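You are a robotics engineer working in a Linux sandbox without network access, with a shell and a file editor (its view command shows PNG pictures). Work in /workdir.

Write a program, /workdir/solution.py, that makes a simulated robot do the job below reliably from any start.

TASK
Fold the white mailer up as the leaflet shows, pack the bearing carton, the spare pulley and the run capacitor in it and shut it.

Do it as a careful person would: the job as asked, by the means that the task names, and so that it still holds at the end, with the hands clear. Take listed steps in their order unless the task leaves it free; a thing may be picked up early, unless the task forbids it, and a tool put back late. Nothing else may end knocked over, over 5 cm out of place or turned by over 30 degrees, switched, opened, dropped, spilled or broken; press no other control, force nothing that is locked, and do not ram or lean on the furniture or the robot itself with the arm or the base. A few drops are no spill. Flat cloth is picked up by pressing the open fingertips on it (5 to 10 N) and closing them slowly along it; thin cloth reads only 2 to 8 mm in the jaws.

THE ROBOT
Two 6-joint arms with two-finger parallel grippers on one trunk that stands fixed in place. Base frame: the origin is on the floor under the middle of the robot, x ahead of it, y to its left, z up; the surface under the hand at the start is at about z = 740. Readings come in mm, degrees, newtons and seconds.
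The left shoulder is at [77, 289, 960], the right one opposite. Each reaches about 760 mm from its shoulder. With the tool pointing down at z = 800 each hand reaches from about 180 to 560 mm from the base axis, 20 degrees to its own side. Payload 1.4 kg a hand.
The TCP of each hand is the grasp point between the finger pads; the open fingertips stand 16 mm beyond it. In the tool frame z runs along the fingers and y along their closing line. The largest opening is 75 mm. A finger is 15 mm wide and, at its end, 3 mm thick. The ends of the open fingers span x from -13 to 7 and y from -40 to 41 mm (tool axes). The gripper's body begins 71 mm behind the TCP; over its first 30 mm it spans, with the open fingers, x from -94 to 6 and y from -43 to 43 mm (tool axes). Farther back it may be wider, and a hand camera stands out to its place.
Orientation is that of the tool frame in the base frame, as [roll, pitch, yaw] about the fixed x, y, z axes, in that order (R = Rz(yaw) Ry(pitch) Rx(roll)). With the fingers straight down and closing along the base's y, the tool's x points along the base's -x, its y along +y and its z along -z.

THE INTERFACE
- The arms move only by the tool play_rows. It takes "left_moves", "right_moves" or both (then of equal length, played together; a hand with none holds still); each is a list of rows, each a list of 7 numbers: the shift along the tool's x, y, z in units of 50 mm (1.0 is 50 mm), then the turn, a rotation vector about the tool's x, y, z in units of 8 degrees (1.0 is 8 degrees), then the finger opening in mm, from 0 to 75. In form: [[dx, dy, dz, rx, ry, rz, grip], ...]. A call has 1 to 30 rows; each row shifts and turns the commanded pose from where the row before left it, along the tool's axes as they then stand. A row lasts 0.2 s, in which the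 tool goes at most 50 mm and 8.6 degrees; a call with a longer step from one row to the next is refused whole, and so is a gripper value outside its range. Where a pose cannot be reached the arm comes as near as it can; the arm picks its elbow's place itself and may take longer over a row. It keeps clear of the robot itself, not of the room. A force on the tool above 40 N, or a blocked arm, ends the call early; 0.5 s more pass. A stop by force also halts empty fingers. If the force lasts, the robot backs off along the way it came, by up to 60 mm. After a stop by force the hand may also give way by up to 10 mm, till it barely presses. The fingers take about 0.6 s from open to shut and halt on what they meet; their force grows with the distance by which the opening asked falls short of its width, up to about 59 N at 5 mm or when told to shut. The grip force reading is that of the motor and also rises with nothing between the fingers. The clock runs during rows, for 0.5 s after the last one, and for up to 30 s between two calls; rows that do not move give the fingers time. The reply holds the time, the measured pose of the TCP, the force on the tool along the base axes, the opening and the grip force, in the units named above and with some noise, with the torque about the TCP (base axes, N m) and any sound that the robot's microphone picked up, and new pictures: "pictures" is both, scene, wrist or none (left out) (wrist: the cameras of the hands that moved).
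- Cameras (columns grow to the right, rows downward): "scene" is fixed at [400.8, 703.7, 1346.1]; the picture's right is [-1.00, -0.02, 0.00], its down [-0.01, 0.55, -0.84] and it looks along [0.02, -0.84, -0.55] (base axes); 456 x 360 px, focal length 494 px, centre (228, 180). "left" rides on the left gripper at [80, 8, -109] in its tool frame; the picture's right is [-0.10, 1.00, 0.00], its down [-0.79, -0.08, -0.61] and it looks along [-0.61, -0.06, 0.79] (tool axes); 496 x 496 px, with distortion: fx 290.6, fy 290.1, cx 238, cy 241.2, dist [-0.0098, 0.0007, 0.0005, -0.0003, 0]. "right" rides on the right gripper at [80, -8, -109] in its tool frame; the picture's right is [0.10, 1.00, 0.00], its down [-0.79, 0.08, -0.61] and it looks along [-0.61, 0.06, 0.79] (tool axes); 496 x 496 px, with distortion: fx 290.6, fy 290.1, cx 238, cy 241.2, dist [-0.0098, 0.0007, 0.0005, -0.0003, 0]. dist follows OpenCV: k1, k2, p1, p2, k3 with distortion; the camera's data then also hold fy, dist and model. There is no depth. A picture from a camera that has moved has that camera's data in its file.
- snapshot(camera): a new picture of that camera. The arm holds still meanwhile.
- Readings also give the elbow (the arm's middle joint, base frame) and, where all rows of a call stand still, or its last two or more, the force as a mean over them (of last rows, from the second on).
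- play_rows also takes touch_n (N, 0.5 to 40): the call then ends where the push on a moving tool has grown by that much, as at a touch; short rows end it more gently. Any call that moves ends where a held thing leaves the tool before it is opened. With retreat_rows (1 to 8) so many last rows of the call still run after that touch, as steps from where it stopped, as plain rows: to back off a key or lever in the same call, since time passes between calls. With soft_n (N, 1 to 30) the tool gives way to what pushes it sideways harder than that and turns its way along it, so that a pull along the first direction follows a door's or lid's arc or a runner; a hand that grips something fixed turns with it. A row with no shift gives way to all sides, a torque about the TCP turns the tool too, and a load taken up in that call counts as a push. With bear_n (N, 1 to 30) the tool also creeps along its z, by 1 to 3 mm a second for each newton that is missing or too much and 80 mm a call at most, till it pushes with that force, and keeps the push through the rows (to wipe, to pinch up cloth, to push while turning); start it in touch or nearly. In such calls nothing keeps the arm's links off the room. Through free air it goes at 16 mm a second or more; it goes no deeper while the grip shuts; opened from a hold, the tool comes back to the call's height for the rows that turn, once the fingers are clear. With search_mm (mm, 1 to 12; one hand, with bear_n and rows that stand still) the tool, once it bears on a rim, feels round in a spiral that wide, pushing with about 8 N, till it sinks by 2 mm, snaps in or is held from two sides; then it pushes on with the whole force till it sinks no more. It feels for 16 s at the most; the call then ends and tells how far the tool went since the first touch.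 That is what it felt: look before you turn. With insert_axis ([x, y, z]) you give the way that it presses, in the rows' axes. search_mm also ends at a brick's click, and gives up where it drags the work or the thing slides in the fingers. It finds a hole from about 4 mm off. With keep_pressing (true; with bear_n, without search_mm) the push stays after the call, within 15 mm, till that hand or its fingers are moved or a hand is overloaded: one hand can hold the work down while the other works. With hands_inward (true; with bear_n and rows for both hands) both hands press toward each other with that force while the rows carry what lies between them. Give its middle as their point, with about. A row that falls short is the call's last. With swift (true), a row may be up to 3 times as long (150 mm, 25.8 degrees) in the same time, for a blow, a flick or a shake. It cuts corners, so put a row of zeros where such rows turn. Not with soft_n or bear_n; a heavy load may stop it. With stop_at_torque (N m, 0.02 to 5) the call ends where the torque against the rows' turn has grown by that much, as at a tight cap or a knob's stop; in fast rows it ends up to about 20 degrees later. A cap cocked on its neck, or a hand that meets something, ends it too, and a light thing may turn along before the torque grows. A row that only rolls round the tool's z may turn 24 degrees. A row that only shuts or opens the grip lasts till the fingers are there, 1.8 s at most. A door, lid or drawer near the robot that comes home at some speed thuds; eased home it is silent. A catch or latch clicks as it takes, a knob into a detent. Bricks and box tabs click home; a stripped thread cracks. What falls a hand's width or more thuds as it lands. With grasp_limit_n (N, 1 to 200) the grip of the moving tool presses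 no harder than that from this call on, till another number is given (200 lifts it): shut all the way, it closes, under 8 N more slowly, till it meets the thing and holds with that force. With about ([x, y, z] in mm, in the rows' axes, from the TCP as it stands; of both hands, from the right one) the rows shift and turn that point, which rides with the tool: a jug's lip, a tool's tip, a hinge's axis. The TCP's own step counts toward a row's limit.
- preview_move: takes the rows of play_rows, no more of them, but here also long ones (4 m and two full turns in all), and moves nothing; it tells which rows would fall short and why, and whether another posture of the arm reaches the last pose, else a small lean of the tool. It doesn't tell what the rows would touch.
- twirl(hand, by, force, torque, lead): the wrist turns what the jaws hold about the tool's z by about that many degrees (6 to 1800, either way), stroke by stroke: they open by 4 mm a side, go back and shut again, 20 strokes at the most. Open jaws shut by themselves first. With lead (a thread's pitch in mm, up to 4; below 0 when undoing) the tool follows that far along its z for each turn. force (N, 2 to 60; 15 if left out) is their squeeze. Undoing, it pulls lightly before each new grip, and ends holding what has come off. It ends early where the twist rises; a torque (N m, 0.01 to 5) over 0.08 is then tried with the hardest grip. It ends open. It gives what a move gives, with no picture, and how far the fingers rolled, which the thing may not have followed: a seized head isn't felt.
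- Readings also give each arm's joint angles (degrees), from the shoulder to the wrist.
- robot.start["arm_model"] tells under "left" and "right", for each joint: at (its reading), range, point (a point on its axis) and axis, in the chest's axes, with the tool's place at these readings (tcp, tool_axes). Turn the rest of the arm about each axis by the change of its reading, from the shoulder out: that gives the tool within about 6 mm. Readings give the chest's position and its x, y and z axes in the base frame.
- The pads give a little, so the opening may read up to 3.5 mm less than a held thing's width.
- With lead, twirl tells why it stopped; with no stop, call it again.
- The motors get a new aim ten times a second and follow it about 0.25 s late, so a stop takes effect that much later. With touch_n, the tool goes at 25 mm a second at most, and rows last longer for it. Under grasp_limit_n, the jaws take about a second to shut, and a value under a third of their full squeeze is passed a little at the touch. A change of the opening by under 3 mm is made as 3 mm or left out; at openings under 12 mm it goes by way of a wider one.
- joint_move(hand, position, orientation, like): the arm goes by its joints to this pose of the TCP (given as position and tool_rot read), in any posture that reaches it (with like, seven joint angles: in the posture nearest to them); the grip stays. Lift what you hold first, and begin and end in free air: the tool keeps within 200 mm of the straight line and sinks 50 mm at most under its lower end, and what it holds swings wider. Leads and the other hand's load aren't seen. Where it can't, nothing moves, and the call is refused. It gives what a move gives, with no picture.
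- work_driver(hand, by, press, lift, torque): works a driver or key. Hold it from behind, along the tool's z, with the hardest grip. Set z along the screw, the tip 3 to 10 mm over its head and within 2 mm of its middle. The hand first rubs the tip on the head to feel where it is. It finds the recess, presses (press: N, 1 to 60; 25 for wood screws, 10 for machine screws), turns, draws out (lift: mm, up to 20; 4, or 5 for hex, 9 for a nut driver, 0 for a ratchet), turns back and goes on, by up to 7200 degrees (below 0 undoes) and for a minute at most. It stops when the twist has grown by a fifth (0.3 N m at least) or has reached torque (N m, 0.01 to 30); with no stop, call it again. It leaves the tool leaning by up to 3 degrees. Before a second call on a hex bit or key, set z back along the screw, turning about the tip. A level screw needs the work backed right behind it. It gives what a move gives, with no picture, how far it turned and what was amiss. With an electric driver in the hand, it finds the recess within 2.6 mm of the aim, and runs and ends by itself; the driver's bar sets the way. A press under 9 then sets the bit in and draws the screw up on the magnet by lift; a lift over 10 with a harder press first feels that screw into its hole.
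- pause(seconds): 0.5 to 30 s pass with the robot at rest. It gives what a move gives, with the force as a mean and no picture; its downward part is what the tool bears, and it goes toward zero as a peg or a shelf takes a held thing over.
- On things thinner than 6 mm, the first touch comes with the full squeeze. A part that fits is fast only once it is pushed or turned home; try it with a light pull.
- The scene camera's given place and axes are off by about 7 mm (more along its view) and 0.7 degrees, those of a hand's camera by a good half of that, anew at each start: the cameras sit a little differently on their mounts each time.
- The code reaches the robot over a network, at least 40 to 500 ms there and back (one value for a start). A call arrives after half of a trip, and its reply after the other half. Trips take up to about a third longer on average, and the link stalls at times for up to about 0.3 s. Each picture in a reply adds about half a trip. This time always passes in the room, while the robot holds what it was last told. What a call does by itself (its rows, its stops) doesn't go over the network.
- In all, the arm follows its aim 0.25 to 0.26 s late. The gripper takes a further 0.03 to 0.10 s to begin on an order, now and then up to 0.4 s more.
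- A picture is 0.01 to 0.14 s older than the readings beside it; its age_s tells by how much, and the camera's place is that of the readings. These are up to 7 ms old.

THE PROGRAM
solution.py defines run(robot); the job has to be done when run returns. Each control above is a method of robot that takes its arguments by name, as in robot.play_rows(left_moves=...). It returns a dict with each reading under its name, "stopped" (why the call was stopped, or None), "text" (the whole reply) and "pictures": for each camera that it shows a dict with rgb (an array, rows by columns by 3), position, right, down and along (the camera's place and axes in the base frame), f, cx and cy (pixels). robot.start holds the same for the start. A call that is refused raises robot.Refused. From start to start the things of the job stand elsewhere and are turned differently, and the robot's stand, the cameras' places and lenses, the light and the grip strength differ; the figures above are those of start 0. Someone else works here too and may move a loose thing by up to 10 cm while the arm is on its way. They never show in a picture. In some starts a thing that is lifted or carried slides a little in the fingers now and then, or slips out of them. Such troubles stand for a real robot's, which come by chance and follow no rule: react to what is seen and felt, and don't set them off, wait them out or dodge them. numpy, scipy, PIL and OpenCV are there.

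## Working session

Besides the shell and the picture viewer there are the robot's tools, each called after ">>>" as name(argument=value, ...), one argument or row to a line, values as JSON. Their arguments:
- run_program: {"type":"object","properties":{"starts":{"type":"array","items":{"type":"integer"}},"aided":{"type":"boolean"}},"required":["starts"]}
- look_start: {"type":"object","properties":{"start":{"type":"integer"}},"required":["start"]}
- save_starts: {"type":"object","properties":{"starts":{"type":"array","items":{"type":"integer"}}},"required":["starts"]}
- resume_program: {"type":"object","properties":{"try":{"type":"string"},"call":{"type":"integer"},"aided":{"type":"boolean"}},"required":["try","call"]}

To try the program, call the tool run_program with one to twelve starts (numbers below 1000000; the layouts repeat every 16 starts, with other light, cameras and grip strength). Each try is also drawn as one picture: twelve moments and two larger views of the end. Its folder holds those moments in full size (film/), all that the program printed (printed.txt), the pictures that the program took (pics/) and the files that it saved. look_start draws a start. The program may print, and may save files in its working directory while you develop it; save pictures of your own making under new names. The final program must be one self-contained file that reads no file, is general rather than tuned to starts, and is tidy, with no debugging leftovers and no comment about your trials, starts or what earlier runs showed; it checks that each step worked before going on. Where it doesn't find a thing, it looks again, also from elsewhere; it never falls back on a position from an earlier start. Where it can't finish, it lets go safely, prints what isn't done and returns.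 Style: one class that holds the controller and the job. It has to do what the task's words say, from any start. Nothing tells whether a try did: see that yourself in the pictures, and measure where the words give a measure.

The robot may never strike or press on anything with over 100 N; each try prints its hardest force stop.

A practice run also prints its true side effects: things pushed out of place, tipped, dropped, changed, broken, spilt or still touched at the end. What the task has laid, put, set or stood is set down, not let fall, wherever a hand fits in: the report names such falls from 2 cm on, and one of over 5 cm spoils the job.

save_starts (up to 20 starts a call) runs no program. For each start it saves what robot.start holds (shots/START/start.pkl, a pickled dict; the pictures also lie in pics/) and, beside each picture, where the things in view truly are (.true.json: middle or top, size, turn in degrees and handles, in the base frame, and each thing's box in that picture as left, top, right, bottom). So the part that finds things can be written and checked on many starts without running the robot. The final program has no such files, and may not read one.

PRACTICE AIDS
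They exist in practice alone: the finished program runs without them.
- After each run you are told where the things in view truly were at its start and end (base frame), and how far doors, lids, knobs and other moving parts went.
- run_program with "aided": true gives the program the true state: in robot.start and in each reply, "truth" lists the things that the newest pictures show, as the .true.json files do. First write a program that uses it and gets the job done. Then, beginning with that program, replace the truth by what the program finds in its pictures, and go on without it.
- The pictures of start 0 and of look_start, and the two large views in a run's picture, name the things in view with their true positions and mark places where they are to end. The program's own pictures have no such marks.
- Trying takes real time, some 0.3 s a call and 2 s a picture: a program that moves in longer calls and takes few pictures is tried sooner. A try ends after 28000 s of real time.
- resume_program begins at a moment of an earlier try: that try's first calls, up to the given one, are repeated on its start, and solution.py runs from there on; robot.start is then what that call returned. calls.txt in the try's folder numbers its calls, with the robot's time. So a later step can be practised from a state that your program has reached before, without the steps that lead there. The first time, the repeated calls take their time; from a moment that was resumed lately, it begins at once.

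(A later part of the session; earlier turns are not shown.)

```bash
cd /workdir; cat p/ctl.py p/look.py
```

```text
class Stuck(Exception):
    """A step could not be done."""


class MailerJob:
    """The controller of both arms and the job that they do."""

    def __init__(self, robot):
        self.robot = robot
        self.reply = robot.start
        self.random = np.random.default_rng(0)
        self.error = {hand: ERROR_MEAN.copy() for hand in HANDS}
        self.command = {hand: self.read_pose(hand) for hand in HANDS}
        self.key = {hand: self.here(hand, OPEN) for hand in HANDS}
        self.squeezing = dict.fromkeys(HANDS, False)
        self.clicks = 0
        self.mount = {}
        for hand in HANDS:
            (p, R), picture = self.read_pose(hand), robot.start['pictures'][hand]
            self.mount[hand] = (picture['position'] - p) @ R, R.T @ camera_axes(picture)
        self.scene = robot.start['pictures']['scene']['position'], camera_axes(robot.start['pictures']['scene'])
        self.tint = dict.fromkeys([*HANDS, 'scene'], 0.03)
        self.shape, self.doubt = dict(FLAT), dict.fromkeys(FLAT, 0.0)
        self.room, self.blocks = None, {}
        self.watching, self.seen_from = dict.fromkeys(HANDS), dict.fromkeys(HANDS)
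        self.latched, self.packed = [], []

    # ------------------------------------------------------------ readings

    def read_pose(self, hand):
        R = Rotation.from_euler('xyz', self.reply[f'{hand}_tool_rot'], degrees=True).as_matrix()
        return np.array(self.reply[f'{hand}_position'], float), R

    def read_joints(self, hand):
        return joints(hand, *self.read_pose(hand))[0]

    def here(self, hand, grip=None):
        """Where the hand truly is, as a waypoint."""
        p, R = true_pose(hand, self.read_joints(hand), self.error[hand])
        return Key(p, R, self.key[hand].grip if grip is None else grip, ZERO, TIP, {})

    def gap(self, hand):
        return self.reply[f'{hand}_finger_gap']

    def shaped(self, change):
        return {**self.shape, **change}

    def on(self, panel, point, change={}):
        """A point of a panel, given as in the flat blank, in the base frame."""
        R, t = frame(self.shaped(change), panel)
        return R @ point + t

    # ------------------------------------------------------------ moving

    def aim(self, hand, key):
        """The joint angles to command for a waypoint, and the degrees of room that the joints have left."""
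        q, stretch = reading_for(hand, key.p, key.R, self.error[hand])
        if key.force.any():
            q = q + give(hand, q, key.force, key.at)
        return q, min((q - JOINT_LOW).min(), (JOINT_HIGH - q).min(), stretch / 2, (q[2] + 68) / 2)

    def rows(self, hand, path):
        """Rows for play_rows along a path, and the waypoint that each one heads for."""
        rows, heads = [], []
        p, R = self.command[hand]
        for i, key in enumerate(path):
            goal = chain(hand, self.aim(hand, key)[0])
            w = turn_of(R.T @ goal.R)
            count = int(np.ceil(max(1, np.linalg.norm(goal.p - p) / 48, np.linalg.norm(w) / 8.4)))
            shift, w = (goal.p - p) / count, w / count
            grip = 0 if self.squeezing[hand] else np.clip(key.grip, 0, OPEN)
            for _ in range(count):
                rows.append([float(v) for v in (*(R.T @ shift / 50), *(w / 8), grip)])
                p, R = p + shift, R @ turn(w)
                heads.append((i, p, R))
        return rows, heads

    def call(self, control, **arguments):
        try:
            self.reply = {**self.reply, **getattr(self.robot, control)(**arguments)}
        except self.robot.Refused as refusal:
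            raise Stuck(f'{control} was refused: {refusal}') from None
        self.clicks += sum(heard.count('click') for heard in re.findall('heard:.*', self.reply['text']))

    def anchor(self, hand):
        """Give the arm an aim that is known exactly: the pose that it has."""
        self.command[hand] = self.read_pose(hand)
        self.key[hand] = self.here(hand)
        try:
            self.call('joint_move', hand=hand, position=self.reply[f'{hand}_position'],
                      orientation=self.reply[f'{hand}_tool_rot'], like=self.reply[f'{hand}_joint angles'])
        except Stuck:
            pass

    def recover(self, hand):
        """A stop makes both arms drop their aims; take them up again, and let the other hand push as before."""
        other, key = OTHER[hand], self.key[OTHER[hand]]
        self.anchor(hand)
        self.command[other] = self.read_pose(other)
        if key.force.any():
            rows, heads = self.rows(other, between([self.here(other), key], 8))
            self.call('play_rows', **{f'{other}_moves': rows[:30]})
            self.command[other] = self.read_pose(other) if self.reply['stopped'] else heads[:30][-1][1:]

    def play(self, hand, path, **options):
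        """Follow a path.  Returns False where a force or the arm's reach ended it early."""
        rows, heads = self.rows(hand, path)
        self.watching[hand] = None
        for first in range(0, len(rows), 30):
            part = heads[first:first + 30]
            self.call('play_rows', **{f'{hand}_moves': rows[first:first + 30]}, **options)
            self.key[hand], self.command[hand] = path[part[-1][0]], part[-1][1:]
            text = self.reply['text']
            if self.reply['stopped'] or 'out of reach' in text:
                self.recover(hand)
                slipped = re.search(r'row (\d+).*left the tool', text)
                if not slipped:
                    return False
                return self.play(hand, path[part[min(int(slipped[1]), len(part)) - 1][0]:], **options)
        return True

    def move(self, hand, keys, step=8, hold=0, **options):
        """Go through waypoints in straight lines, and stay for some rows at the last."""
        path = between([self.key[hand], *keys], step)
        return self.play(hand, path + path[-1:] * hold, **options)

    def squeeze(self, hand, force):
        """Shut the jaws and keep them squeezing; returns the opening at which they halt."""
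        self.squeezing[hand] = True
        self.play(hand, [self.key[hand]], grasp_limit_n=force)
        self.play(hand, [self.key[hand]] * 2)
        self.key[hand] = self.key[hand]._replace(grip=self.gap(hand))
        return self.gap(hand)

    def let_go(self, hand, keys, **options):
        """Stop squeezing, and go through waypoints."""
        self.squeezing[hand] = False
        return self.move(hand, keys, **options)

    # ------------------------------------------------------------ planning

    def arm(self, hand):
        return arm_balls(hand, self.key[hand].p, self.key[hand].R, self.key[hand].grip)

    def clearance(self, hand, key, other, touch=()):
        """The least gap between the arm and anything that it is not meant to touch; `other` is the other arm."""
        balls = arm_balls(hand, key.p, key.R, key.grip)
        if self.squeezing[hand] and key.grip > 30:
            balls = np.vstack([balls, (*key.p + 10 * key.R[:, 2], 34)])
        points, radii = balls[:, :3], balls[:, 3]
        card = panel_gaps(self.shaped(key.change), points) - radii
        table = points[:, 2] - radii - TABLE
        touch = (*touch, *key.touch)
        for name in touch:
            if name == 'table' or name in INDEX:
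                (table if name == 'table' else card[INDEX[name]])[:FINGERS] = 99
        gaps = [card.min(), table.min(), (block_gaps(points, *PLANK) - radii).min() - 8]
        gaps += [(block_gaps(points, *block) - radii).min() for name, block in self.blocks.items() if name not in touch]
        return min(*gaps, (cdist(points, other[:, :3]) - radii[:, None] - other[:, 3]).min(initial=999) - 25)

    def plan(self, move, tries=90, other=NOTHING):
        """The best free values of a move: their cost, the room that they leave, and the values themselves."""
        hand, (low, liked, high) = move.hand, np.array(move.ranges, float).T

        def judge(flip, values):
            keys = move.make(flip, *values)
            rooms = np.array([self.aim(hand, key)[1] for key in keys])
            gaps = np.array([self.clearance(hand, key, other, move.touch) for key in keys])
            cost = np.sum(np.maximum(7 - rooms, 0) ** 2) + np.sum(np.maximum(12 - gaps, 0) ** 2) / 4
            cost += 8 * np.sum(np.maximum(2 - rooms, 0) ** 2 + np.maximum(2 - gaps, 0) ** 2)
            cost += 30 * np.sum(((values - liked) / (high - low + 1e-9)) ** 2)
            return cost, min(rooms.min(), gaps.min() + 4), (flip, *values)

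        def improved(best, spreads):
            for spread in spreads:
                if best[0] > 1:
                    flip, *values = best[2]
                    step = self.random.normal(0, spread, len(low)) * (high - low) * (self.random.random(len(low)) < 0.7)
                    best = min(best, judge(flip, np.clip(values + step, low, high)))
            return best

        found = [judge(flip, liked) for flip in move.flips] + [judge(hint[0], np.array(hint[1:])) for hint in move.hints]
        if min(found)[0] > 1:
            found = [improved(best, np.geomspace(0.6, 0.2, tries // 3)) for best in sorted(found)[:4]]
        return improved(min(found), np.geomspace(0.25, 0.02, tries))

    def choose(self, move, avoid=NOTHING):
        """The best values of a move, clear of the other arm; raises Stuck where none leave room."""
        other = np.vstack([self.arm(OTHER[move.hand]), avoid])
        best = self.plan(move, other=other)
        if best[1] < 2:
            best = min(best, self.plan(move, 300, other))
        if best[1] < 0:
            raise Stuck(f'the {move.hand} hand has no room')
        return best[2]

    def easiest(self, build):
        """For the hand that can do a move more easily: the cost, the room, and the move with its best values."""
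        (cost, room, values), move = min((self.plan(move, 45), move) for move in map(build, HANDS))
        return cost, room, move._replace(hints=[values])

    def make_way(self, move):
        """Take the other hand out of the way of a move."""
        values = move.hints[0] if move.hints else self.plan(move, 45)[2]
        self.watch(OTHER[move.hand], np.vstack([arm_balls(move.hand, *key[:3])[FINGERS:] for key in move.make(*values)]))
        return move._replace(hints=[values])

    def easier(self, build):
        return self.make_way(self.easiest(build)[2])

    def route(self, hand, goal):
        """A path through free air to a waypoint, by the joints."""
        def key_of(q):
            return goal._replace(force=ZERO, change={}, touch=(), **dict(zip('pR', true_pose(hand, q, self.error[hand]))))

        def line(a, b, step):
            count = int(np.abs((b - a) * (1.3, 1.3, 1, .7, .6, .4)).max() / step) + 1
            return [a + (b - a) * t for t in np.arange(1, count + 1) / count]

        other = self.arm(OTHER[hand])
        ends = [self.aim(hand, key._replace(force=ZERO))[0] for key in (self.key[hand], goal)]
        tight = [self.clearance(hand, key_of(q), other) - 2 for q in ends]

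        def free(a, b):
            for q in line(a, b, 2.5):
                need = min(15, *(gap + np.abs(q - end).max() * 0.7 for gap, end in zip(tight, ends)))
                if self.clearance(hand, key_of(q), other) < need:
                    return False
            return True

        trees = [[(ends[0],)], [(ends[1],)]]
        nodes = ends if free(*ends) else None
        for attempt in range(600):
            if nodes is not None:
                break
            grown, far = trees[attempt % 2], trees[1 - attempt % 2]
            branch = grown[self.random.integers(len(grown))]
            step = self.random.normal(0, 1, 6) * (12, 12, 12, 18, 18, 25) + (0, -8, -4, 4, 0, 0) + (far[0][0] - branch[-1]) * 0.2
            q = np.clip(branch[-1] + step, JOINT_LOW + (60, 30, 12, 4, 4, 4), JOINT_HIGH - (60, 4, 4, 4, 4, 4))
            if free(branch[-1], q):
                grown.append((*branch, q))
                near = min(far, key=lambda other: np.abs(other[-1] - q).sum())
                if free(q, near[-1]):
                    nodes = [*grown[-1], *near[::-1]][::1 - 2 * (attempt % 2)]
        if nodes is None:
            raise Stuck(f'the {hand} hand finds no free way')
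        path, i = [], 0
        while i < len(nodes) - 1:
            j = next(j for j in range(len(nodes) - 1, i, -1) if j == i + 1 or free(nodes[i], nodes[j]))
            path += [key_of(q) for q in line(nodes[i], nodes[j], 3.5)]
            i = j
        return path

    def travel(self, hand, goal):
        for _ in range(3):
            if self.play(hand, self.route(hand, goal)):
                return
            self.move(hand, [backed(self.key[hand], 15, 15)])
        raise Stuck(f'the {hand} arm is stopped on its way')

    # ------------------------------------------------------------ looking

    def view(self, camera, spread, picture=None):
        """A new picture (or the given one) from a camera whose pose is known to within a spread."""
        if picture is None:
            self.call('snapshot', camera=camera)
            picture = self.reply['pictures'][camera]
        q, pose = None, self.scene
        if camera in HANDS:
            tool = camera_axes(picture) @ self.mount[camera][1].T
            q = joints(camera, picture['position'] - tool @ self.mount[camera][0], tool)[0]
            pose = camera_pose(camera, q, self.error[camera], self.mount[camera])
        balls = [arm_balls(hand, *self.here(hand)[:2], self.gap(hand)) for hand in HANDS]
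        balls += [body_balls(hand, self.read_joints(hand)) for hand in HANDS]
        return make_view(camera, picture, q, *pose, spread, np.vstack(balls), self.tint[camera])

    def go_look(self, hand, target, pitch, side, roll=0, distance=330, heading=None, avoid=NOTHING):
        """Point the hand's camera at a target, about as given: leaning ahead and to the left, and rolled."""
        if heading is None:
            heading = np.degrees(np.arctan2(*(target - SHOULDER[hand])[1::-1]))

        def make(flip, pitch, side, roll, distance):
            aimed = turn(UP * heading) @ turn(-EY * pitch) @ turn(EX * side) @ axes(-UP, EY)
            key = key_at(target - aimed[:, 2] * distance, aimed @ turn(UP * roll) @ turn(EY * 20), OPEN, at=CAMERA)
            return [key, backed(key, -25, -10)]

        ranges = [(pitch - 30, pitch, pitch + 40), (side - 25, side, side + 25), (roll - 60, roll, roll + 60),
                  (distance - 50, distance, distance + 120)]
        self.travel(hand, make(*self.choose(Move(hand, make, ranges, flips=(1,)), avoid))[0])

    def middle(self):
        return self.on('floor', (0, 25, 0))

    def watch(self, hand, avoid=NOTHING):
        """Take the hand out of the way, to its own side, and keep its camera on the mailer."""
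        moved = self.watching[hand] is None or np.linalg.norm(self.watching[hand] - self.middle()) > 50
        if moved or self.clearance(hand, self.key[hand], avoid) < 12:
            try:
                self.go_look(hand, self.middle() + UP * 30, 15, SIDE[hand] * 45, 0, 500, 0, avoid)
            except Stuck:
                self.go_look(hand, SHOULDER[hand] + (330, -SIDE[hand] * 30, -220), 0, 0, 0, 440, 0)
            self.watching[hand] = self.middle()

    def expect(self, change, spread):
        """Note what a move should have done to the mailer, and how far that may be off."""
        self.shape.update(change)
        self.doubt.update({name: max(spread * (0.35 if name == 'yaw' else 1), self.doubt[name]) for name in change})
        self.seen_from = dict.fromkeys(HANDS)

    def observe(self, hand, *needed):
        """Look at the mailer, if need be from several sides, until its place and the named creases are known."""
        other = 'scene' if self.squeezing[OTHER[hand]] else OTHER[hand]
        views = [self.view(hand, (0.6, 0.15)), self.view(other, (2.5, 0.4))]
        fixed = [f'{side} {part}' for side in self.latched for part in SIDE_PARTS]
        least = {**{name: 1 if name in fixed or abs(self.shape[name]) < 3 else 2.4 for name in CREASES}, 'x': 7, 'y': 7, 'yaw': 2.5}
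        spread = {name: max(self.doubt[name], least.get(name, 0.01)) for name in FLAT}
        for attempt, (pitch, side) in enumerate([(30, 0), (20, 35 * SIDE[hand]), (20, -30 * SIDE[hand]), (0, 0)]):
            fit = recognise(views, self.shape, spread, fixed)
            known = all(fit.doubt[name] < {'yaw': 0.8}.get(name, 3.2) and name not in fit.lost for name in (*PLACE, *needed))
            if fit.found > 0.42 and (known or attempt == 3):
                self.shape, self.doubt = {**fit.shape, 'tilt': 0.0}, fit.doubt
                self.seen_from[hand] = self.key[hand]
                self.follow_parts(fit.views)
                return fit.views
            if attempt < 3:
                self.go_look(hand, self.middle() + UP * 30, pitch, side)
                views = [self.view(hand, (0.6, 0.15)), *views[:3]]
        raise Stuck('the mailer is not recognised')

    def approach(self, move, *needed):
        """Go to the first waypoint of a move and make sure of the mailer from there; returns the move's values."""
        hand = move.hand
        for _ in range(3):
            values = self.choose(move)
            first, second = move.make(*values)[:2]
            self.travel(hand, first)
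            seen = self.seen_from[hand]
            if seen is None or np.linalg.norm(seen.p - first.p) > 60 or any(self.doubt[name] > 3.2 for name in needed):
                self.observe(hand, *needed)
            keys = move.make(*values)
            if np.linalg.norm(keys[1].p - second.p) < 12:
                if np.linalg.norm(keys[0].p - self.key[hand].p) > 3:
                    self.travel(hand, keys[0])
                return values
        raise Stuck('the mailer does not keep still')

    def note_part(self, part, centre, yaw, *_):
        for other in PARTS:
            if other in self.blocks and np.linalg.norm(self.blocks[other][0] - centre) < 25:
                del self.blocks[other]
        self.blocks[part] = centre, turn(UP * yaw), PARTS[part].half

    def follow_parts(self, views):
        """Bring the places of the parts up to date; one that is not seen where it lay is forgotten, and looked for."""
        masks = [part_mask(view, self.shape) for view in views]
        for part in PARTS:
            if part in self.blocks:
                quality, weight, centre, yaw = fit_part(views, masks, self.shape, part, self.blocks[part][0])
                rivals = (fit_part(views, masks, self.shape, other, centre)[0] for other in PARTS if other != part)
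                if weight > 0.45 and (quality < 0.7 or quality < max(rivals)):
                    del self.blocks[part]
                elif weight > 0.3 and quality > 0.78:
                    self.note_part(part, centre, yaw)
        missing = [part for part in PARTS if part not in self.blocks and part not in self.packed]
        if missing:
            for part, pose in find_parts(views, self.shape, self.room, missing).items():
                self.note_part(part, *pose)

    def search(self):
        """Look over the table and into the mailer for the parts whose places are not known."""
        room = self.room
        targets = [room.origin + room.R @ (x, room.front + y, 0) for x, y in ((-270, 230), (-430, 300), (150, 150))]
        for target in (targets[0], self.middle(), *targets[1:]):
            if all(part in self.blocks or part in self.packed for part in PARTS):
                return
            hand = min(HANDS, key=lambda hand: np.linalg.norm(target - SHOULDER[hand]))
            self.watch(OTHER[hand])
            self.go_look(hand, target, self.random.uniform(20, 35), self.random.uniform(-15, 15), 0, 400)
            self.follow_parts([self.view(hand, (1, 0.2)), self.view('scene', (2.5, 0.4))])

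    def find_blank(self):
        """Find the flat mailer anywhere in reach."""
        views = [self.view(camera, (8, 3), picture) for camera, picture in self.robot.start['pictures'].items()]
        anywhere = {**FLAT, 'x': 370, 'y': -100, 'yaw': -90}, {**dict.fromkeys(FLAT, 0.01), 'x': 130, 'y': 150, 'yaw': 100}
        for hand, y in (('right', -200), ('left', 150), ('right', 0), (None, 0)):
            fits = sorted((locate([view], *anywhere) for view in views), key=lambda fit: -fit.score)
            if fits[0].found > 0.65 and fits[0].score > 35:
                self.shape = fits[0].shape
                self.note_room([fit for fit in fits if fit.found > 0.55 and fit.score > 15])
                return
            if hand:
                self.go_look(hand, np.array([400, y, TABLE]), 20, 0, 0, 420)
                views = [self.view(hand, (8, 3)), self.view('scene', (8, 3))]
        raise Stuck('the mailer is nowhere to be seen')

    def sight(self, camera, fits):
        """Add a picture of the flat mailer to the fits, if it shows enough of it."""
        view = self.view(camera, (7, 0.7) if camera == 'scene' else (8, 3))
        for spread in (16, 50):
            fit = locate([view], self.shape, {**dict.fromkeys(FLAT, 0.01), 'x': spread, 'y': spread, 'yaw': spread / 4})
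            if fit.found > 0.6 and fit.score > 15:
                self.tint[camera] += np.median(view.warmth[(card_mask(fit.views[0], fit.shape) > 0) & (view.card > 0.5)]) / 2
                view.strengths.clear()
                fits.append(fit)
                self.shape = fit.shape if spread > 16 else self.shape
                return

    def survey(self):
        """Look at the flat mailer from many postures: that tells the arms' errors, and shows the table and the parts."""
        self.find_blank()
        for _ in range(3):
            fits = []
            self.watch('left')
            for hand in ('right', 'left'):
                for pitch, side, roll in SURVEY:
                    try:
                        self.go_look(hand, self.middle(), pitch, side, roll, 280)
                    except Stuck:
                        continue
                    self.sight(hand, fits)
                if fits:
                    self.note_room(fits)
                self.watch(hand)
            for camera in (*HANDS, 'scene'):
                self.sight(camera, fits)
            errors, scene, shape, misses = calibrate([sighting(fit) for fit in fits], self.mount, self.scene, self.shape)
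            cameras = [fit.views[0].camera for fit in fits]
            if min(map(cameras.count, HANDS)) > 4 and np.sort(misses)[-2] < 5:
                break
        else:
            raise Stuck('the arms cannot be calibrated')
        self.error, self.scene, self.shape = errors, scene, shape
        self.key = {hand: self.here(hand) for hand in HANDS}
        self.note_room(fits)
        self.observe('left')
        self.search()

    def note_room(self, fits):
        """Find the free part of the table; what lies behind it and to its right counts as walls."""
        views, (floor, centre) = [copy(fit.views[0]) for fit in fits], frame(self.shape, 'floor')
        for view, fit in zip(views, fits):
            t, R = sighting(fit)[2:4]
            view.t, view.R = floor @ t + centre, floor @ R
        room = self.room = find_room(views, self.shape)
        for name, low, high in (('leaflet', (room.board - 10, room.back + 10, 0), (room.right, room.back + 200, 300)),
                                ('beside', (room.right + 5, room.front + 130, -300), (room.right + 600, room.back + 200, 280))):
            self.blocks[name] = room.origin + room.R @ np.add(low, high) / 2, room.R, np.subtract(high, low) / 2
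```

```bash
cd /workdir; cat w/s.sh; cat p/dev.py; for k in 0 2 4 7 8 12 13 15; do echo "--- $k"; grep -n "TROUBLE" runs/054_start$k/out.txt | cut -c1-150 | head -8; done
```

```text
# s.sh run from to [width]
sed 's/  */ /g; s/\[ /[/g; s/\.\([] ]\)/\1/g; s,\.0\b,,g; s/ (the readings.*//; s/; the commanded.*//; s/the force on the tool passed its limit at//; s/stopped in row/row/; s/ hand)/)/; s/front=/f=/; s/back=/b=/' /workdir/runs/$1/out.txt | awk -v a=$2 -v b=$3 '{if($2+0>0 && $1!="plan")n=$2+0; if(n>=a && n<=b) print}' | grep -v '^==' | cut -c1-${4:-150}


import pickle, json, traceback, time
np.set_printoptions(precision=1, suppress=True, linewidth=200)
def things(t):
    if isinstance(t, dict): t = t.get('things', t)
    return {x['name'].replace('white mailer ', ''): x for x in t or []}
TNAME = {'front': 'front wall', 'back': 'back wall', 'lid': 'lid', 'tuck': 'tuck flap'}
for _s in HANDS:
    TNAME.update({f'{_s} front ear': f'{_s} front ear', f'{_s} back ear': f'{_s} back ear', f'{_s} outer': f'{_s} outer wall', f'{_s} top': f'{_s} wall top', f'{_s} inner': f'{_s} inner wall', f'{_s} wing': f'{_s} lid wing'})
def short(n): return ''.join(w[0] for w in n.split()) if ' ' in n else n
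def true_shape(T,shape,ref):
    shape={**FLAT,**shape}
    for n,t in TNAME.items():
        if t in T: shape[n]=T[t]['now']
    R = turn(UP * ref[2]); cal = lambda p: R @ np.array(p, float) + (*ref[:2], 0); A, B = [], []
    for n, t in TNAME.items():
        if t in T:
            Rs, ts = frame({**shape, 'x': 0, 'y': 0, 'yaw': 0, 'tilt': 0}, n); P = PANELS[n]
            mid = np.r_[P.hinge[:2] + np.abs(cross(P.out, UP))[:2] * (P.outline.min(0) + P.outline.max(0)) / 2, 0]
            if 'wing' not in n and 'ear' not in n: A.append((Rs @ mid + ts)[:2]); B.append(cal(T[t]['pivot'])[:2])
    if len(A)>2:
        A, B = np.array(A) @ (1, 1j), np.array(B) @ (1, 1j); r = np.sum((B - B.mean()) * np.conj(A - A.mean())); r /= abs(r); c = B.mean() - r * A.mean()
        shape.update(x=c.real, y=c.imag, yaw=np.degrees(np.angle(r)))
    return shape
class Dev(MailerJob):
    SKIP = ('play', 'settle', 'cpu', 'robot', 'reply', 'out', 'T', 'pics', 't0')
    def __init__(self, robot):
        self.n = 0; self.out = open('out.txt', 'w', buffering=1); self.ref = None; self.T = {}; self.pics = []; self.t0 = time.time(); self.marks = 0
        if len(robot.start.get('pictures') or ()) < 3: self.robot, self.reply = robot, robot.start
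        else: super().__init__(robot)
    def resume(self, run, n): self.load(f'/workdir/runs/{run}/st{n}.pkl'); self.n = n
    def say(self, *a): print(*a, file=self.out)
    def state(self): return {k: (v if k not in ('key', 'seen_from') else {h: x and tuple(x) for h, x in v.items()}) if k != 'room' else v and tuple(v) for k, v in self.__dict__.items() if k not in self.SKIP}
    def keep(self): pickle.dump(self.state(), open(f'st{self.n}.pkl', 'wb'))
    def load(self, f):
        self.__dict__.update(pickle.load(open(f, 'rb')) if isinstance(f, str) else f); self.room = self.room and Room(*self.room)
        for k in ('key', 'seen_from'): setattr(self, k, {h: x and Key(*x) for h, x in getattr(self, k).items()})
    def call(self, control, **a):
        t = time.time(); self.cpu = getattr(self, 'cpu', 0)
        if t - self.t0 > 3900: raise TimeoutError
        try: super().call(control, **a); self.cpu += time.time() - t
        except Stuck as e: self.say('REFUSED', self.n, e); raise
        finally: self.n += 1
        if control == 'snapshot': self.T.update(things(self.reply.get('truth'))); return
        txt = [l for l in self.reply['text'].split('\n') if not l.startswith(('left_', 'right_', 'time', 'chest', 'left joints', 'right joints', 'stops so far'))]
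        if txt: self.say('TXT', self.n, ' '.join(txt)[:170])
    def choose(self, move, avoid=NOTHING):
        name = move.make.__qualname__.split('.')[1]; v = super().choose(move, avoid)
        if name != 'go_look':
            keys = move.make(*v); o = self.arm(OTHER[move.hand])
            self.say('  plan', move.hand[0], name, f'q{min(self.aim(move.hand, k)[1] for k in keys):.0f} gap{min(self.clearance(move.hand, k, o, move.touch) for k in keys):.0f}', v[0], np.array(v[1:]).round())
        return v
    def search(self):
        if not all(p in self.blocks or p in self.packed for p in PARTS):
            self.T = {}; self.pics = []; before = pickle.loads(pickle.dumps(self.state())); miss = [p[:3] for p in PARTS if p not in self.blocks and p not in self.packed]
            try: super().search()
            finally: self.say('  SEARCH', self.n, miss, len(self.pics), self.parts()); pickle.dump(dict(pics=self.pics, T=self.T, before=before), open(f'se{self.n}.pkl', 'wb'))
    def squeeze(self, hand, force):
        g = super().squeeze(hand, force); self.gaps = getattr(self, 'gaps', []) + [round(g)]; return g
    def off(self, hand):
        k, h = self.key[hand], self.here(hand); F = frame(self.shape, 'floor')[0]; c = frame(self.shape, 'floor')[1] - UP * CARD / 2
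        tips = [(h.p + h.R @ (TIP + s * EY * self.gap(hand) / 2) - c) @ F for s in (1, -1)]
        self.say('   at', self.n, *tips, 'turn', turn_of(h.R @ k.R.T) @ F, 'F', np.array(self.reply[hand + '_ft_force']) @ F, 'gap', self.gap(hand))
    def slide(self, place): self.say('  SLIDE', self.n, np.round(place)); super().slide(place)
    def drag(self, part, goal): self.say('  DRAG', self.n, part, self.blocks[part][0][:2].round(), goal[:2].round()); super().drag(part, goal)
    def view(self, camera, spread, picture=None):
        v = super().view(camera, spread, picture); self.pics.append(dict(n=self.n, camera=camera, lens=v.lens, q=v.q, t=v.t, R=v.R, spread=spread, tint=self.tint[camera], arms={h: (*self.here(h)[:2], self.gap(h), self.read_joints(h)) for h in HANDS})); return v
    def repeat(self, what, done, step, tries):
        def marked():
            self.keep(); self.say(f'== {self.n} {what} ({time.time()-self.t0:.0f}s)'); step()
        super().repeat(what, done, marked, tries)
    def trouble(self, what, trouble): self.say('TROUBLE', self.n, what, trouble)
    def survey(self):
        try: super().survey()
        finally:
            if self.ref is None: pickle.dump(dict(pics=self.pics, T=self.T), open('survey.pkl', 'wb'))
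        self.say('SURVEY', self.n, np.array([*self.place().values()]), 'ref', self.ref, 'room', round(turn_of(self.room.R)[2]), np.array(self.room[2:]), self.parts(), f'{time.time()-self.t0:.0f}s'); self.keep()
    def parts(self):
        out = []
        for n in PARTS:
            if n in self.T and n not in self.packed:
                c = turn(UP * self.ref[2]) @ self.T[n]['centre'] + (*self.ref[:2], 0); m = 180 if n[0] == 'r' else 90
                if n not in self.blocks: out.append(n[:3] + '?'); continue
                e = np.linalg.norm((self.blocks[n][0] - c)[:2]); a = 0 if n[0] == 's' else (turn_of(self.blocks[n][1])[2] - self.T[n]['yaw'] - self.ref[2] + m / 2) % m - m / 2
                if e > 8 or abs(a) > 10: out.append(f'{n[:3]}:{e:.0f}/{a:.0f}')
        return ' '.join(out)
    def observe(self, hand, *needed):
        if self.ref is None:
            pickle.dump(dict(pics=self.pics, T=self.T), open('survey.pkl', 'wb'))
            t = true_shape(self.T, FLAT, (0, 0, 0)); d = self.shape['yaw'] - t['yaw']
            self.ref = np.r_[np.array([self.shape['x'], self.shape['y']]) - turn(UP * d)[:2, :2] @ (t['x'], t['y']), d] if self.T else np.zeros(3)
        self.T = {}; self.pics = []; before = self.state(); before = pickle.loads(pickle.dumps(before)); n0 = self.n
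        try: return super().observe(hand, *needed)
        finally:
            t = true_shape(self.T, self.shape, self.ref); s = self.shape
            pickle.dump(dict(pics=self.pics, T=self.T, before=before, after=dict(s), needed=needed), open(f'ob{self.n}.pkl', 'wb'))
            bad = ' '.join(f'{short(k)}:{wrap(s[k]-t[k]):.0f}' for k in FLAT if abs(wrap(s[k] - t[k])) > (1.5 if k == 'yaw' else 3.5 if k in PLACE else 4.5) and not (k.split()[0] in self.latched and 'wing' not in k))
            self.say('#', self.n, hand[0], len(self.pics), np.array([t[k] for k in PLACE]).round().astype(int), ' '.join(f'{short(k)}={t[k]:.0f}' for k in CREASES if abs(t[k]) > 2.5 and not (k.split()[0] in self.latched and 'wing' not in k)), '!! ' * bool(bad) + bad, self.parts(), 'g' + str(self.gaps) if getattr(self, 'gaps', 0) else ''); self.gaps = []
def run(robot):
    c = Dev(robot)
    try: exp(c)
    except Stuck as e: c.say('STUCK', e)
    except Exception: c.say(traceback.format_exc()[-700:])
    c.keep(); c.say('END', c.n, f'{time.time()-c.t0:.0f}s, in calls {c.cpu:.0f}s')
--- 0
142:TROUBLE 480 make the second side wall the tabs of the right wall do not catch
148:TROUBLE 554 make the second side wall the tabs of the right wall do not catch
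155:TROUBLE 632 make the second side wall the tabs of the right wall do not catch
--- 2
136:TROUBLE 439 pack the parts the bearing carton was not caught
--- 4
66:TROUBLE 184 fold the right back ear the left hand has no room
150:TROUBLE 386 tilt the back wall up the left hand did not catch the card
199:TROUBLE 572 pack the parts the left arm is stopped on its way
--- 7
55:TROUBLE 183 fold the left back ear the right hand has no room
59:TROUBLE 185 fold the left back ear the right hand has no room
63:TROUBLE 187 fold the left back ear the right hand has no room
67:TROUBLE 189 fold the left back ear the right hand has no room
71:TROUBLE 191 fold the left back ear the right hand has no room
75:TROUBLE 193 fold the left back ear the right hand has no room
79:TROUBLE 195 fold the left back ear the right hand has no room
83:TROUBLE 197 fold the left back ear the right hand has no room
--- 8
132:TROUBLE 459 make the first side wall the tabs of the right wall do not catch
139:TROUBLE 538 make the first side wall the tabs of the right wall do not catch
146:TROUBLE 616 make the first side wall the tabs of the right wall do not catch
--- 12
57:TROUBLE 162 fold the left back ear the right hand has no room
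60:TROUBLE 164 fold the left back ear the right hand has no room
63:TROUBLE 166 fold the left back ear the right hand has no room
66:TROUBLE 168 fold the left back ear the right hand has no room
69:TROUBLE 170 fold the left back ear the right hand has no room
72:TROUBLE 172 fold the left back ear the right hand has no room
75:TROUBLE 174 fold the left back ear the right hand has no room
78:TROUBLE 176 fold the left back ear the right hand has no room
--- 13
87:TROUBLE 248 fold the left front ear the right hand did not catch the card
91:TROUBLE 255 fold the left front ear the right hand did not catch the card
94:TROUBLE 258 fold the left front ear the right hand has no room
96:TROUBLE 260 make the first side wall could not fold the left front ear: the right hand has no room
100:TROUBLE 262 fold the left front ear the right hand has no room
103:TROUBLE 264 fold the left front ear the right hand has no room
106:TROUBLE 266 fold the left front ear the right hand has no room
108:TROUBLE 268 make the first side wall could not fold the left front ear: the right hand has no room
--- 15
120:TROUBLE 412 make the first side wall the tabs of the right wall do not catch
```

```bash
cd /workdir; cat p/base.py
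```

```text
"""Fold the white mailer, pack the three parts in it and shut it.

Lengths are in mm, angles in degrees, forces in N.  The mailer's own frame has its origin in the
middle of the floor panel, X to the right, Y towards the lid and Z up.
"""
import re
from collections import namedtuple
from copy import copy
from functools import lru_cache, partial
from types import SimpleNamespace

import cv2
import numpy as np
from scipy.ndimage import map_coordinates
from scipy.optimize import least_squares
from scipy.spatial.distance import cdist
from scipy.spatial.transform import Rotation

HANDS = ('left', 'right')
OTHER = {'left': 'right', 'right': 'left'}
SIDE = {'left': -1, 'right': 1}
TABLE = 740.0
CARD = 3.0
EX, EY, UP = np.eye(3)
ZERO = np.zeros(3)


# ---------------------------------------------------------------- rotations

def cos(a):
    return np.cos(np.radians(a))


def sin(a):
    return np.sin(np.radians(a))


def unit(v):
    return np.asarray(v, float) / np.linalg.norm(v)


def cross(a, b):
    return np.array([a[1] * b[2] - a[2] * b[1], a[2] * b[0] - a[0] * b[2], a[0] * b[1] - a[1] * b[0]])


def turn(vector):
    """Matrix of a rotation vector."""
    return cv2.Rodrigues(np.radians(np.asarray(vector, float)))[0]


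def turn_of(R):
    """Rotation vector of a matrix."""
    return Rotation.from_matrix(R).as_rotvec(degrees=True)


def axes(along, across):
    """Tool axes with the fingers pointing one way and closing as near as may be along another."""
    z = unit(along)
    y = unit(across - z * (across @ z))
    return np.array([cross(y, z), y, z]).T


def wrap(a):
    return (a + 180) % 360 - 180


# ---------------------------------------------------------------- arms

SHOULDER = {'left': np.array([60, 300, 960.0]), 'right': np.array([60, -300, 960.0])}
PLANK = np.array([60, 0, 875]), np.eye(3), np.array([120, 410, 22])
JOINT_LOW = np.array([-148, -88, -75, -88, -88, -118.0])
JOINT_HIGH = np.array([148, 118, 85, 88, 88, 118.0])
STIFFNESS = np.array([65, 75, 60, 13, 11, 8.0])  # N m / rad
FLANGE = np.array([[0, 0, 1.0], [0, 1, 0], [-1, 0, 0]])
WRIST_TO_TCP = np.array([44, 0, 166.3])
TIP = np.array([-3, 0, 16.0])
CAMERA = np.array([80, 0, -109.0])
OPEN = 75.0

# How an arm differs from its readings: camera shift (3) and turn (3), joint offsets (6),
# shift (3) and tilt (2) of the arm's foot, sag of two wrist joints (2).
ERROR_MEAN = np.r_[np.zeros(17), 0.8, 1.7]
ERROR_SPREAD = np.array([2, 2, 2.5, .5, .5, .5, 1.5, 1, 1, 4, 2, 2, 15, 15, 10, .7, .7, .3, .4])
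# The postures in which these errors show: lean ahead, lean to the left, roll.
SURVEY = ((20, 0, -90), (10, 25, -55), (35, -25, -35), (0, 0, 0), (10, -25, 45), (35, 20, 60), (20, 0, 90))

Chain = namedtuple('Chain', 'p R shoulder elbow forearm wrist pitch_axis wrist_axis')


def chain(hand, q):
    """Forward kinematics."""
    yaw = turn(UP * q[0])
    side = yaw[:, 1]
    shoulder = SHOULDER[hand] + 20 * yaw[:, 0]
    elbow = shoulder + yaw @ turn(EY * q[1]) @ (0, 0, 264)
    forearm = elbow + yaw @ turn(EY * (q[1] + q[2])) @ (245, 0, 60)
    R = yaw @ turn(EY * (q[1] + q[2] + q[3]))
    wrist = forearm + 74 * R[:, 0]
    tool = R @ turn(UP * q[4]) @ turn(EX * q[5]) @ FLANGE
    return Chain(wrist + tool @ WRIST_TO_TCP, tool, shoulder, elbow, forearm, wrist, side, R[:, 2])


def joints(hand, p, R):
    """Inverse kinematics: the joint angles, and the mm by which the arm could stretch farther."""
    w = p - R @ WRIST_TO_TCP - SHOULDER[hand]
    yaw = np.degrees(np.arctan2(w[1], w[0]))
    M = turn(-UP * yaw) @ R @ FLANGE.T
    pitch = np.arctan2(-M[2, 0], M[0, 0])
    if pitch < -np.pi / 2:
        pitch += 2 * np.pi
    r = np.hypot(w[0], w[1]) - 20 - 74 * np.cos(pitch)
    z = w[2] + 74 * np.sin(pitch)
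    upper, lower, span = 264.0, 252.24, np.hypot(r, z)
    bend = np.arccos(min(1, max(-1, (span ** 2 - upper ** 2 - lower ** 2) / (2 * upper * lower))))
    q1 = np.degrees(np.arctan2(r, z) - np.arctan2(lower * np.sin(bend), upper + lower * np.cos(bend)))
    q2 = np.degrees(bend) - 76.24
    q4 = np.degrees(np.arcsin(min(1, max(-1, M[1, 0]))))
    q5 = np.degrees(np.arctan2(-M[1, 2], M[1, 1]))
    return np.array([yaw, q1, q2, np.degrees(pitch) - q1 - q2, q4, q5]), 512 - span


def give(hand, q, force, at):
    """Joint angles by which the aim must lead for the tool point `at` to push with a force."""
    c = chain(hand, q)
    point = c.p + c.R @ at
    hinges = ((UP, SHOULDER[hand]), (c.pitch_axis, c.shoulder), (c.pitch_axis, c.elbow), (c.pitch_axis, c.forearm),
              (c.wrist_axis, c.wrist), (c.R[:, 2], c.wrist))
    return np.degrees([cross(axis, point - on) @ force / 1000 for axis, on in hinges] / STIFFNESS)


def joint_errors(hand, q, error):
    """Offsets of the joints, with the sag of the wrist under the hand's weight."""
    c = chain(hand, q)
    centre = c.wrist + c.R @ (5, 0, 75)
    pitch = cross(0.7 * (centre - c.forearm) + 0.6 * (c.wrist - c.forearm), -UP) @ c.pitch_axis
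    side = cross(0.7 * (centre - c.wrist), -UP) @ c.wrist_axis
    return error[6:12] + 9.81e-3 * np.array([0, 0, 0, error[17] * pitch, error[18] * side, 0])


def true_pose(hand, q, error):
    """Where the tool truly is at these joint readings."""
    c = chain(hand, q + joint_errors(hand, q, error))
    foot, tilt = SHOULDER[hand] - 40 * UP, turn((error[15], error[16], 0))
    return tilt @ (c.p - foot) + foot + error[12:15], tilt @ c.R


def reading_for(hand, p, R, error):
    """The joint readings at which the tool truly is at a pose, and the stretch that is left."""
    foot, tilt = SHOULDER[hand] - 40 * UP, turn((error[15], error[16], 0))
    q, stretch = joints(hand, tilt.T @ (p - foot - error[12:15]) + foot, tilt.T @ R)
    return q - joint_errors(hand, q - error[6:12], error), stretch


def camera_pose(hand, q, error, mount):
    """Where a hand's camera truly is; `mount` is its given place and axes in the tool frame."""
    p, R = true_pose(hand, q, error)
    return p + R @ (mount[0] + error[:3]), R @ mount[1] @ turn(error[3:6])


def reach(point):
    """The distance from the nearer shoulder."""
    return min(np.linalg.norm(point - shoulder) for shoulder in SHOULDER.values())


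def finger_balls():
    """One finger as balls (x, y, z, radius) in the tool frame, its pad at y = 0."""
    balls = []
    for height, count in ((2, 2), (9, 3), (18, 3), (29, 4), (42, 4), (57, 4)):
        r = 1.5 + 0.177 * height
        balls += [(x, r, 16 - height, r) for x in np.linspace(7 - r, r - 13 - height, count)]
    return np.array(balls)


FINGER = finger_balls()
NOTHING = np.zeros((0, 4))
FINGERS = 2 * len(FINGER)
HAND = np.array([(x, y, -87, 19) for x in (-76, -44, -12) for y in (-25, 0, 25)]
                + [(-44, 0, -118, 33), (-44, 0, -145, 33), (*CAMERA, 19), (50, 0, -114, 12), (20, 0, -118, 14)])


def arm_balls(hand, p, R, grip):
    """The whole arm as balls (x, y, z, radius): fingers, hand, wrist, forearm."""
    c = chain(hand, joints(hand, p, R)[0])
    finger = FINGER + (0, grip / 2, 0, 0)
    tool = np.vstack([finger, finger * (1, -1, 1, 1), HAND])
    tool[:, :3] = tool[:, :3] @ R.T + p
    links = [(*c.wrist, 36), (*c.wrist + 62 * c.wrist_axis, 34), (*(c.wrist + c.forearm) / 2, 36), (*c.forearm, 38)]
    links += [(*(c.forearm + (c.elbow - c.forearm) * t), 36) for t in (0.2, 0.4, 0.6, 0.8, 1)]
    return np.vstack([tool, links])


def body_balls(hand, q):
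    """The upper arm, and its half of the plank that it stands on, as balls."""
    c = chain(hand, q)
    upper = [(*(c.shoulder + (c.elbow - c.shoulder) * t), 45) for t in np.arange(-0.2, 1.1, 0.15)]
    return np.array(upper + [(x, -SIDE[hand] * y, 875, 30) for x in range(-40, 161, 40) for y in range(20, 400, 37)])


# ---------------------------------------------------------------- the mailer

Panel = namedtuple('Panel', 'parent hinge out outline')


def blank():
    """The panels as they lie in the flat blank: parent, a point of the crease, the way out, outline."""
    def rectangle(x0, x1, y0, y1):
        return [(x0, y0), (x1, y0), (x1, y1), (x0, y1)]

    corner = [(77.6, 237), (77.6, 273), (74.8, 283.5), (67, 291.3), (56.5, 294.2)]
    panels = {
        'floor': (None, (0, 0), (0, 0), rectangle(-93.3, 93.3, -59, 59)),
        'front': ('floor', (0, -59), (0, -1), rectangle(-90, 90, -121.6, -59)),
        'back': ('floor', (0, 59), (0, 1), rectangle(-90, 90, 59, 121.9)),
        'lid': ('back', (0, 121.9), (0, 1), rectangle(-82, 82, 121.9, 237)),
        'tuck': ('lid', (0, 237), (0, 1), corner + [(-x, y) for x, y in corner[::-1]]),
    }
    ear = [(90, 62), (144.5, 66), (144.5, 104.5), (119.7, 118), (90, 120.2)]
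    wing = [(82, 124.5), (96, 128.2), (106.5, 135), (117.5, 146), (126.2, 157.7), (136.1, 173.5), (136.1, 211.8), (82, 231)]
    for side, s in SIDE.items():
        for name, parent, x, outline in (
                ('front ear', 'front', 90, [(x, -y) for x, y in ear]),
                ('back ear', 'back', 90, ear),
                ('outer', 'floor', 93.3, rectangle(93.3, 156.3, -60.3, 60.3)),
                ('top', f'{side} outer', 156.3, rectangle(156.3, 163.1, -56.4, 56.4)),
                ('inner', f'{side} top', 163.1, [(163.1, -56.2), (224, -53.2), (224, 53.2), (163.1, 56.2)]),
                ('wing', 'lid', 82, wing)):
            panels[f'{side} {name}'] = (parent, (s * x, 0), (s, 0), [(s * x, y) for x, y in outline])
    result = {}
    for name, (parent, hinge, out, outline) in panels.items():
        outline = np.array(outline, float)
        if cv2.contourArea(outline.astype('f4'), True) < 0:
            outline = outline[::-1]
        result[name] = Panel(parent, np.r_[hinge, 0.0], np.r_[out, 0.0], outline)
    return result


def borders(outline, count=10):
    """A convex outline as lines (nx, ny, offset) with the outside positive."""
    step = np.roll(outline, -1, 0) - outline
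    normal = step[:, ::-1] * (1, -1) / np.linalg.norm(step, axis=1)[:, None]
    return np.resize(np.c_[normal, -np.sum(normal * outline, 1)], (count, 3))


PANELS = blank()
INDEX = {name: i for i, name in enumerate(PANELS)}
BORDERS = np.array([borders(panel.outline) for panel in PANELS.values()])
# A shape is the mailer's place on the table, its tilt (right side up) and the angle of each crease.
SIDE_PARTS = ('outer', 'top', 'inner', 'front ear', 'back ear')
PLACE, CREASES = ('x', 'y', 'yaw'), tuple(PANELS)[1:]
FLAT = dict.fromkeys([*PLACE, 'tilt', *CREASES], 0.0)


@lru_cache(512)
def _frames(values):
    shape = dict(zip(FLAT, values))
    yaw, tilt = turn(UP * shape['yaw']), turn(-EY * shape['tilt'])
    edge = -EX * 93.3 * np.sign(shape['tilt'])
    Rs = [yaw @ tilt]
    ts = [yaw @ (edge - tilt @ edge) + (shape['x'], shape['y'], TABLE + CARD / 2)]
    for name, panel in list(PANELS.items())[1:]:
        R, t = Rs[INDEX[panel.parent]], ts[INDEX[panel.parent]]
        fold = turn(cross(panel.out, UP) * shape[name])
        Rs.append(R @ fold)
        ts.append(t + R @ (panel.hinge - fold @ panel.hinge))
    return np.array(Rs), np.array(ts)


def frames(shape):
    """For all panels, the turns and shifts that take blank coordinates to the base frame."""
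    return _frames(tuple(shape[name] for name in FLAT))


def frame(shape, name):
    Rs, ts = frames(shape)
    return Rs[INDEX[name]], ts[INDEX[name]]


def panel_gaps(shape, points):
    """Distances (panels by points) from the card."""
    Rs, ts = frames(shape)
    local = (points[None] - ts[:, None]) @ Rs
    outside = (local[..., :2] @ BORDERS[..., :2].transpose(0, 2, 1) + BORDERS[:, None, :, 2]).max(2)
    return np.hypot(np.maximum(outside, 0), local[..., 2]) - CARD / 2


def block_gaps(points, centre, R, half):
    """Signed distances from a block."""
    d = np.abs((points - centre) @ R) - half
    return np.linalg.norm(np.maximum(d, 0), axis=1) + np.minimum(d.max(1), 0)


# The parts: half their size with and without what stands out, their place in the mailer, the turns at which
# the jaws may take them, whether they are round, and how much blue and white print tell for or against them.
Part = namedtuple('Part', 'half body slot turns round blue printed')
PARTS = {'bearing carton': Part(np.array([25, 25, 9]), np.array([25, 25, 9]), (-34, -14), range(0, 360, 90), False, 1, 0),
         'spare pulley': Part(np.array([24, 24, 9.5]), np.array([24, 24, 9.5]), (18, 27), range(0, 360, 45), True, -1, -1),
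         'run capacitor': Part(np.array([24, 22, 10]), np.array([24, 16, 10]), (33, -25), (0, 180), False, -1, 1)}

# A stage of the work: the mailer's place that suits the arms best (its mirror image is as good), by how much that may
# be missed, how x follows yaw and yaw follows y, the spot that the fingers need, and how far out the wrist goes.
Stage = namedtuple('Stage', 'place slack skew spot wrist')
FRONT = Stage((360, -150, -135), (25, 120, 100), (0, 0), (0, -125), 0)
EARS = Stage((366, -170, -138), (17, 90, 11), (0, 0.22), (170, 85), 200)
WALLS = Stage((392, -150, -97), (25, 50, 8), (-2.5, 0), (255, 0), 385)
LID = Stage((398, -130, -97), (25, 35, 9), (0, 0), (90, 0), 280)

# A waypoint: true pose of the TCP, opening, the force to push with, the tool point that pushes,
# how the mailer's shape then differs from the present one, and what else the fingers may touch there.
Key = namedtuple('Key', 'p R grip force at change touch', defaults=[()])

# A move with free values: `make(flip, *values)` gives its waypoints, each range is (lowest, liked best, highest),
# `touch` names what the fingers may touch, and `hints` are values that were found good before.
Move = namedtuple('Move', 'hand make ranges touch flips hints', defaults=[(), (1, -1), ()])


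def key_at(point, R, grip, force=ZERO, at=TIP, change=None):
    """The waypoint that puts the tool point `at` on a point."""
    return Key(point - R @ at, R, grip, force, np.asarray(at, float), change or {})


def backed(key, distance=0.0, up=0.0):
    """The waypoint drawn back along the fingers and raised, pushing on nothing."""
    return key._replace(p=key.p - key.R[:, 2] * distance + UP * up, force=ZERO)


def between(keys, step, angle=5, force=3, grip=8):
    """Waypoints in small steps from the first key on through the others."""
    path = []
    for a, b in zip(keys, keys[1:]):
        w = turn_of(a.R.T @ b.R)
        count = int(np.ceil(max(1, np.linalg.norm(b.p - a.p) / step, np.linalg.norm(w) / angle,
                                np.linalg.norm(b.force - a.force) / force, abs(b.grip - a.grip) / grip)))
        for t in np.arange(1, count + 1) / count:
            path.append(b._replace(p=a.p + (b.p - a.p) * t, R=a.R @ turn(w * t), grip=a.grip + (b.grip - a.grip) * t,
                                   force=a.force + (b.force - a.force) * t))
    return path
```

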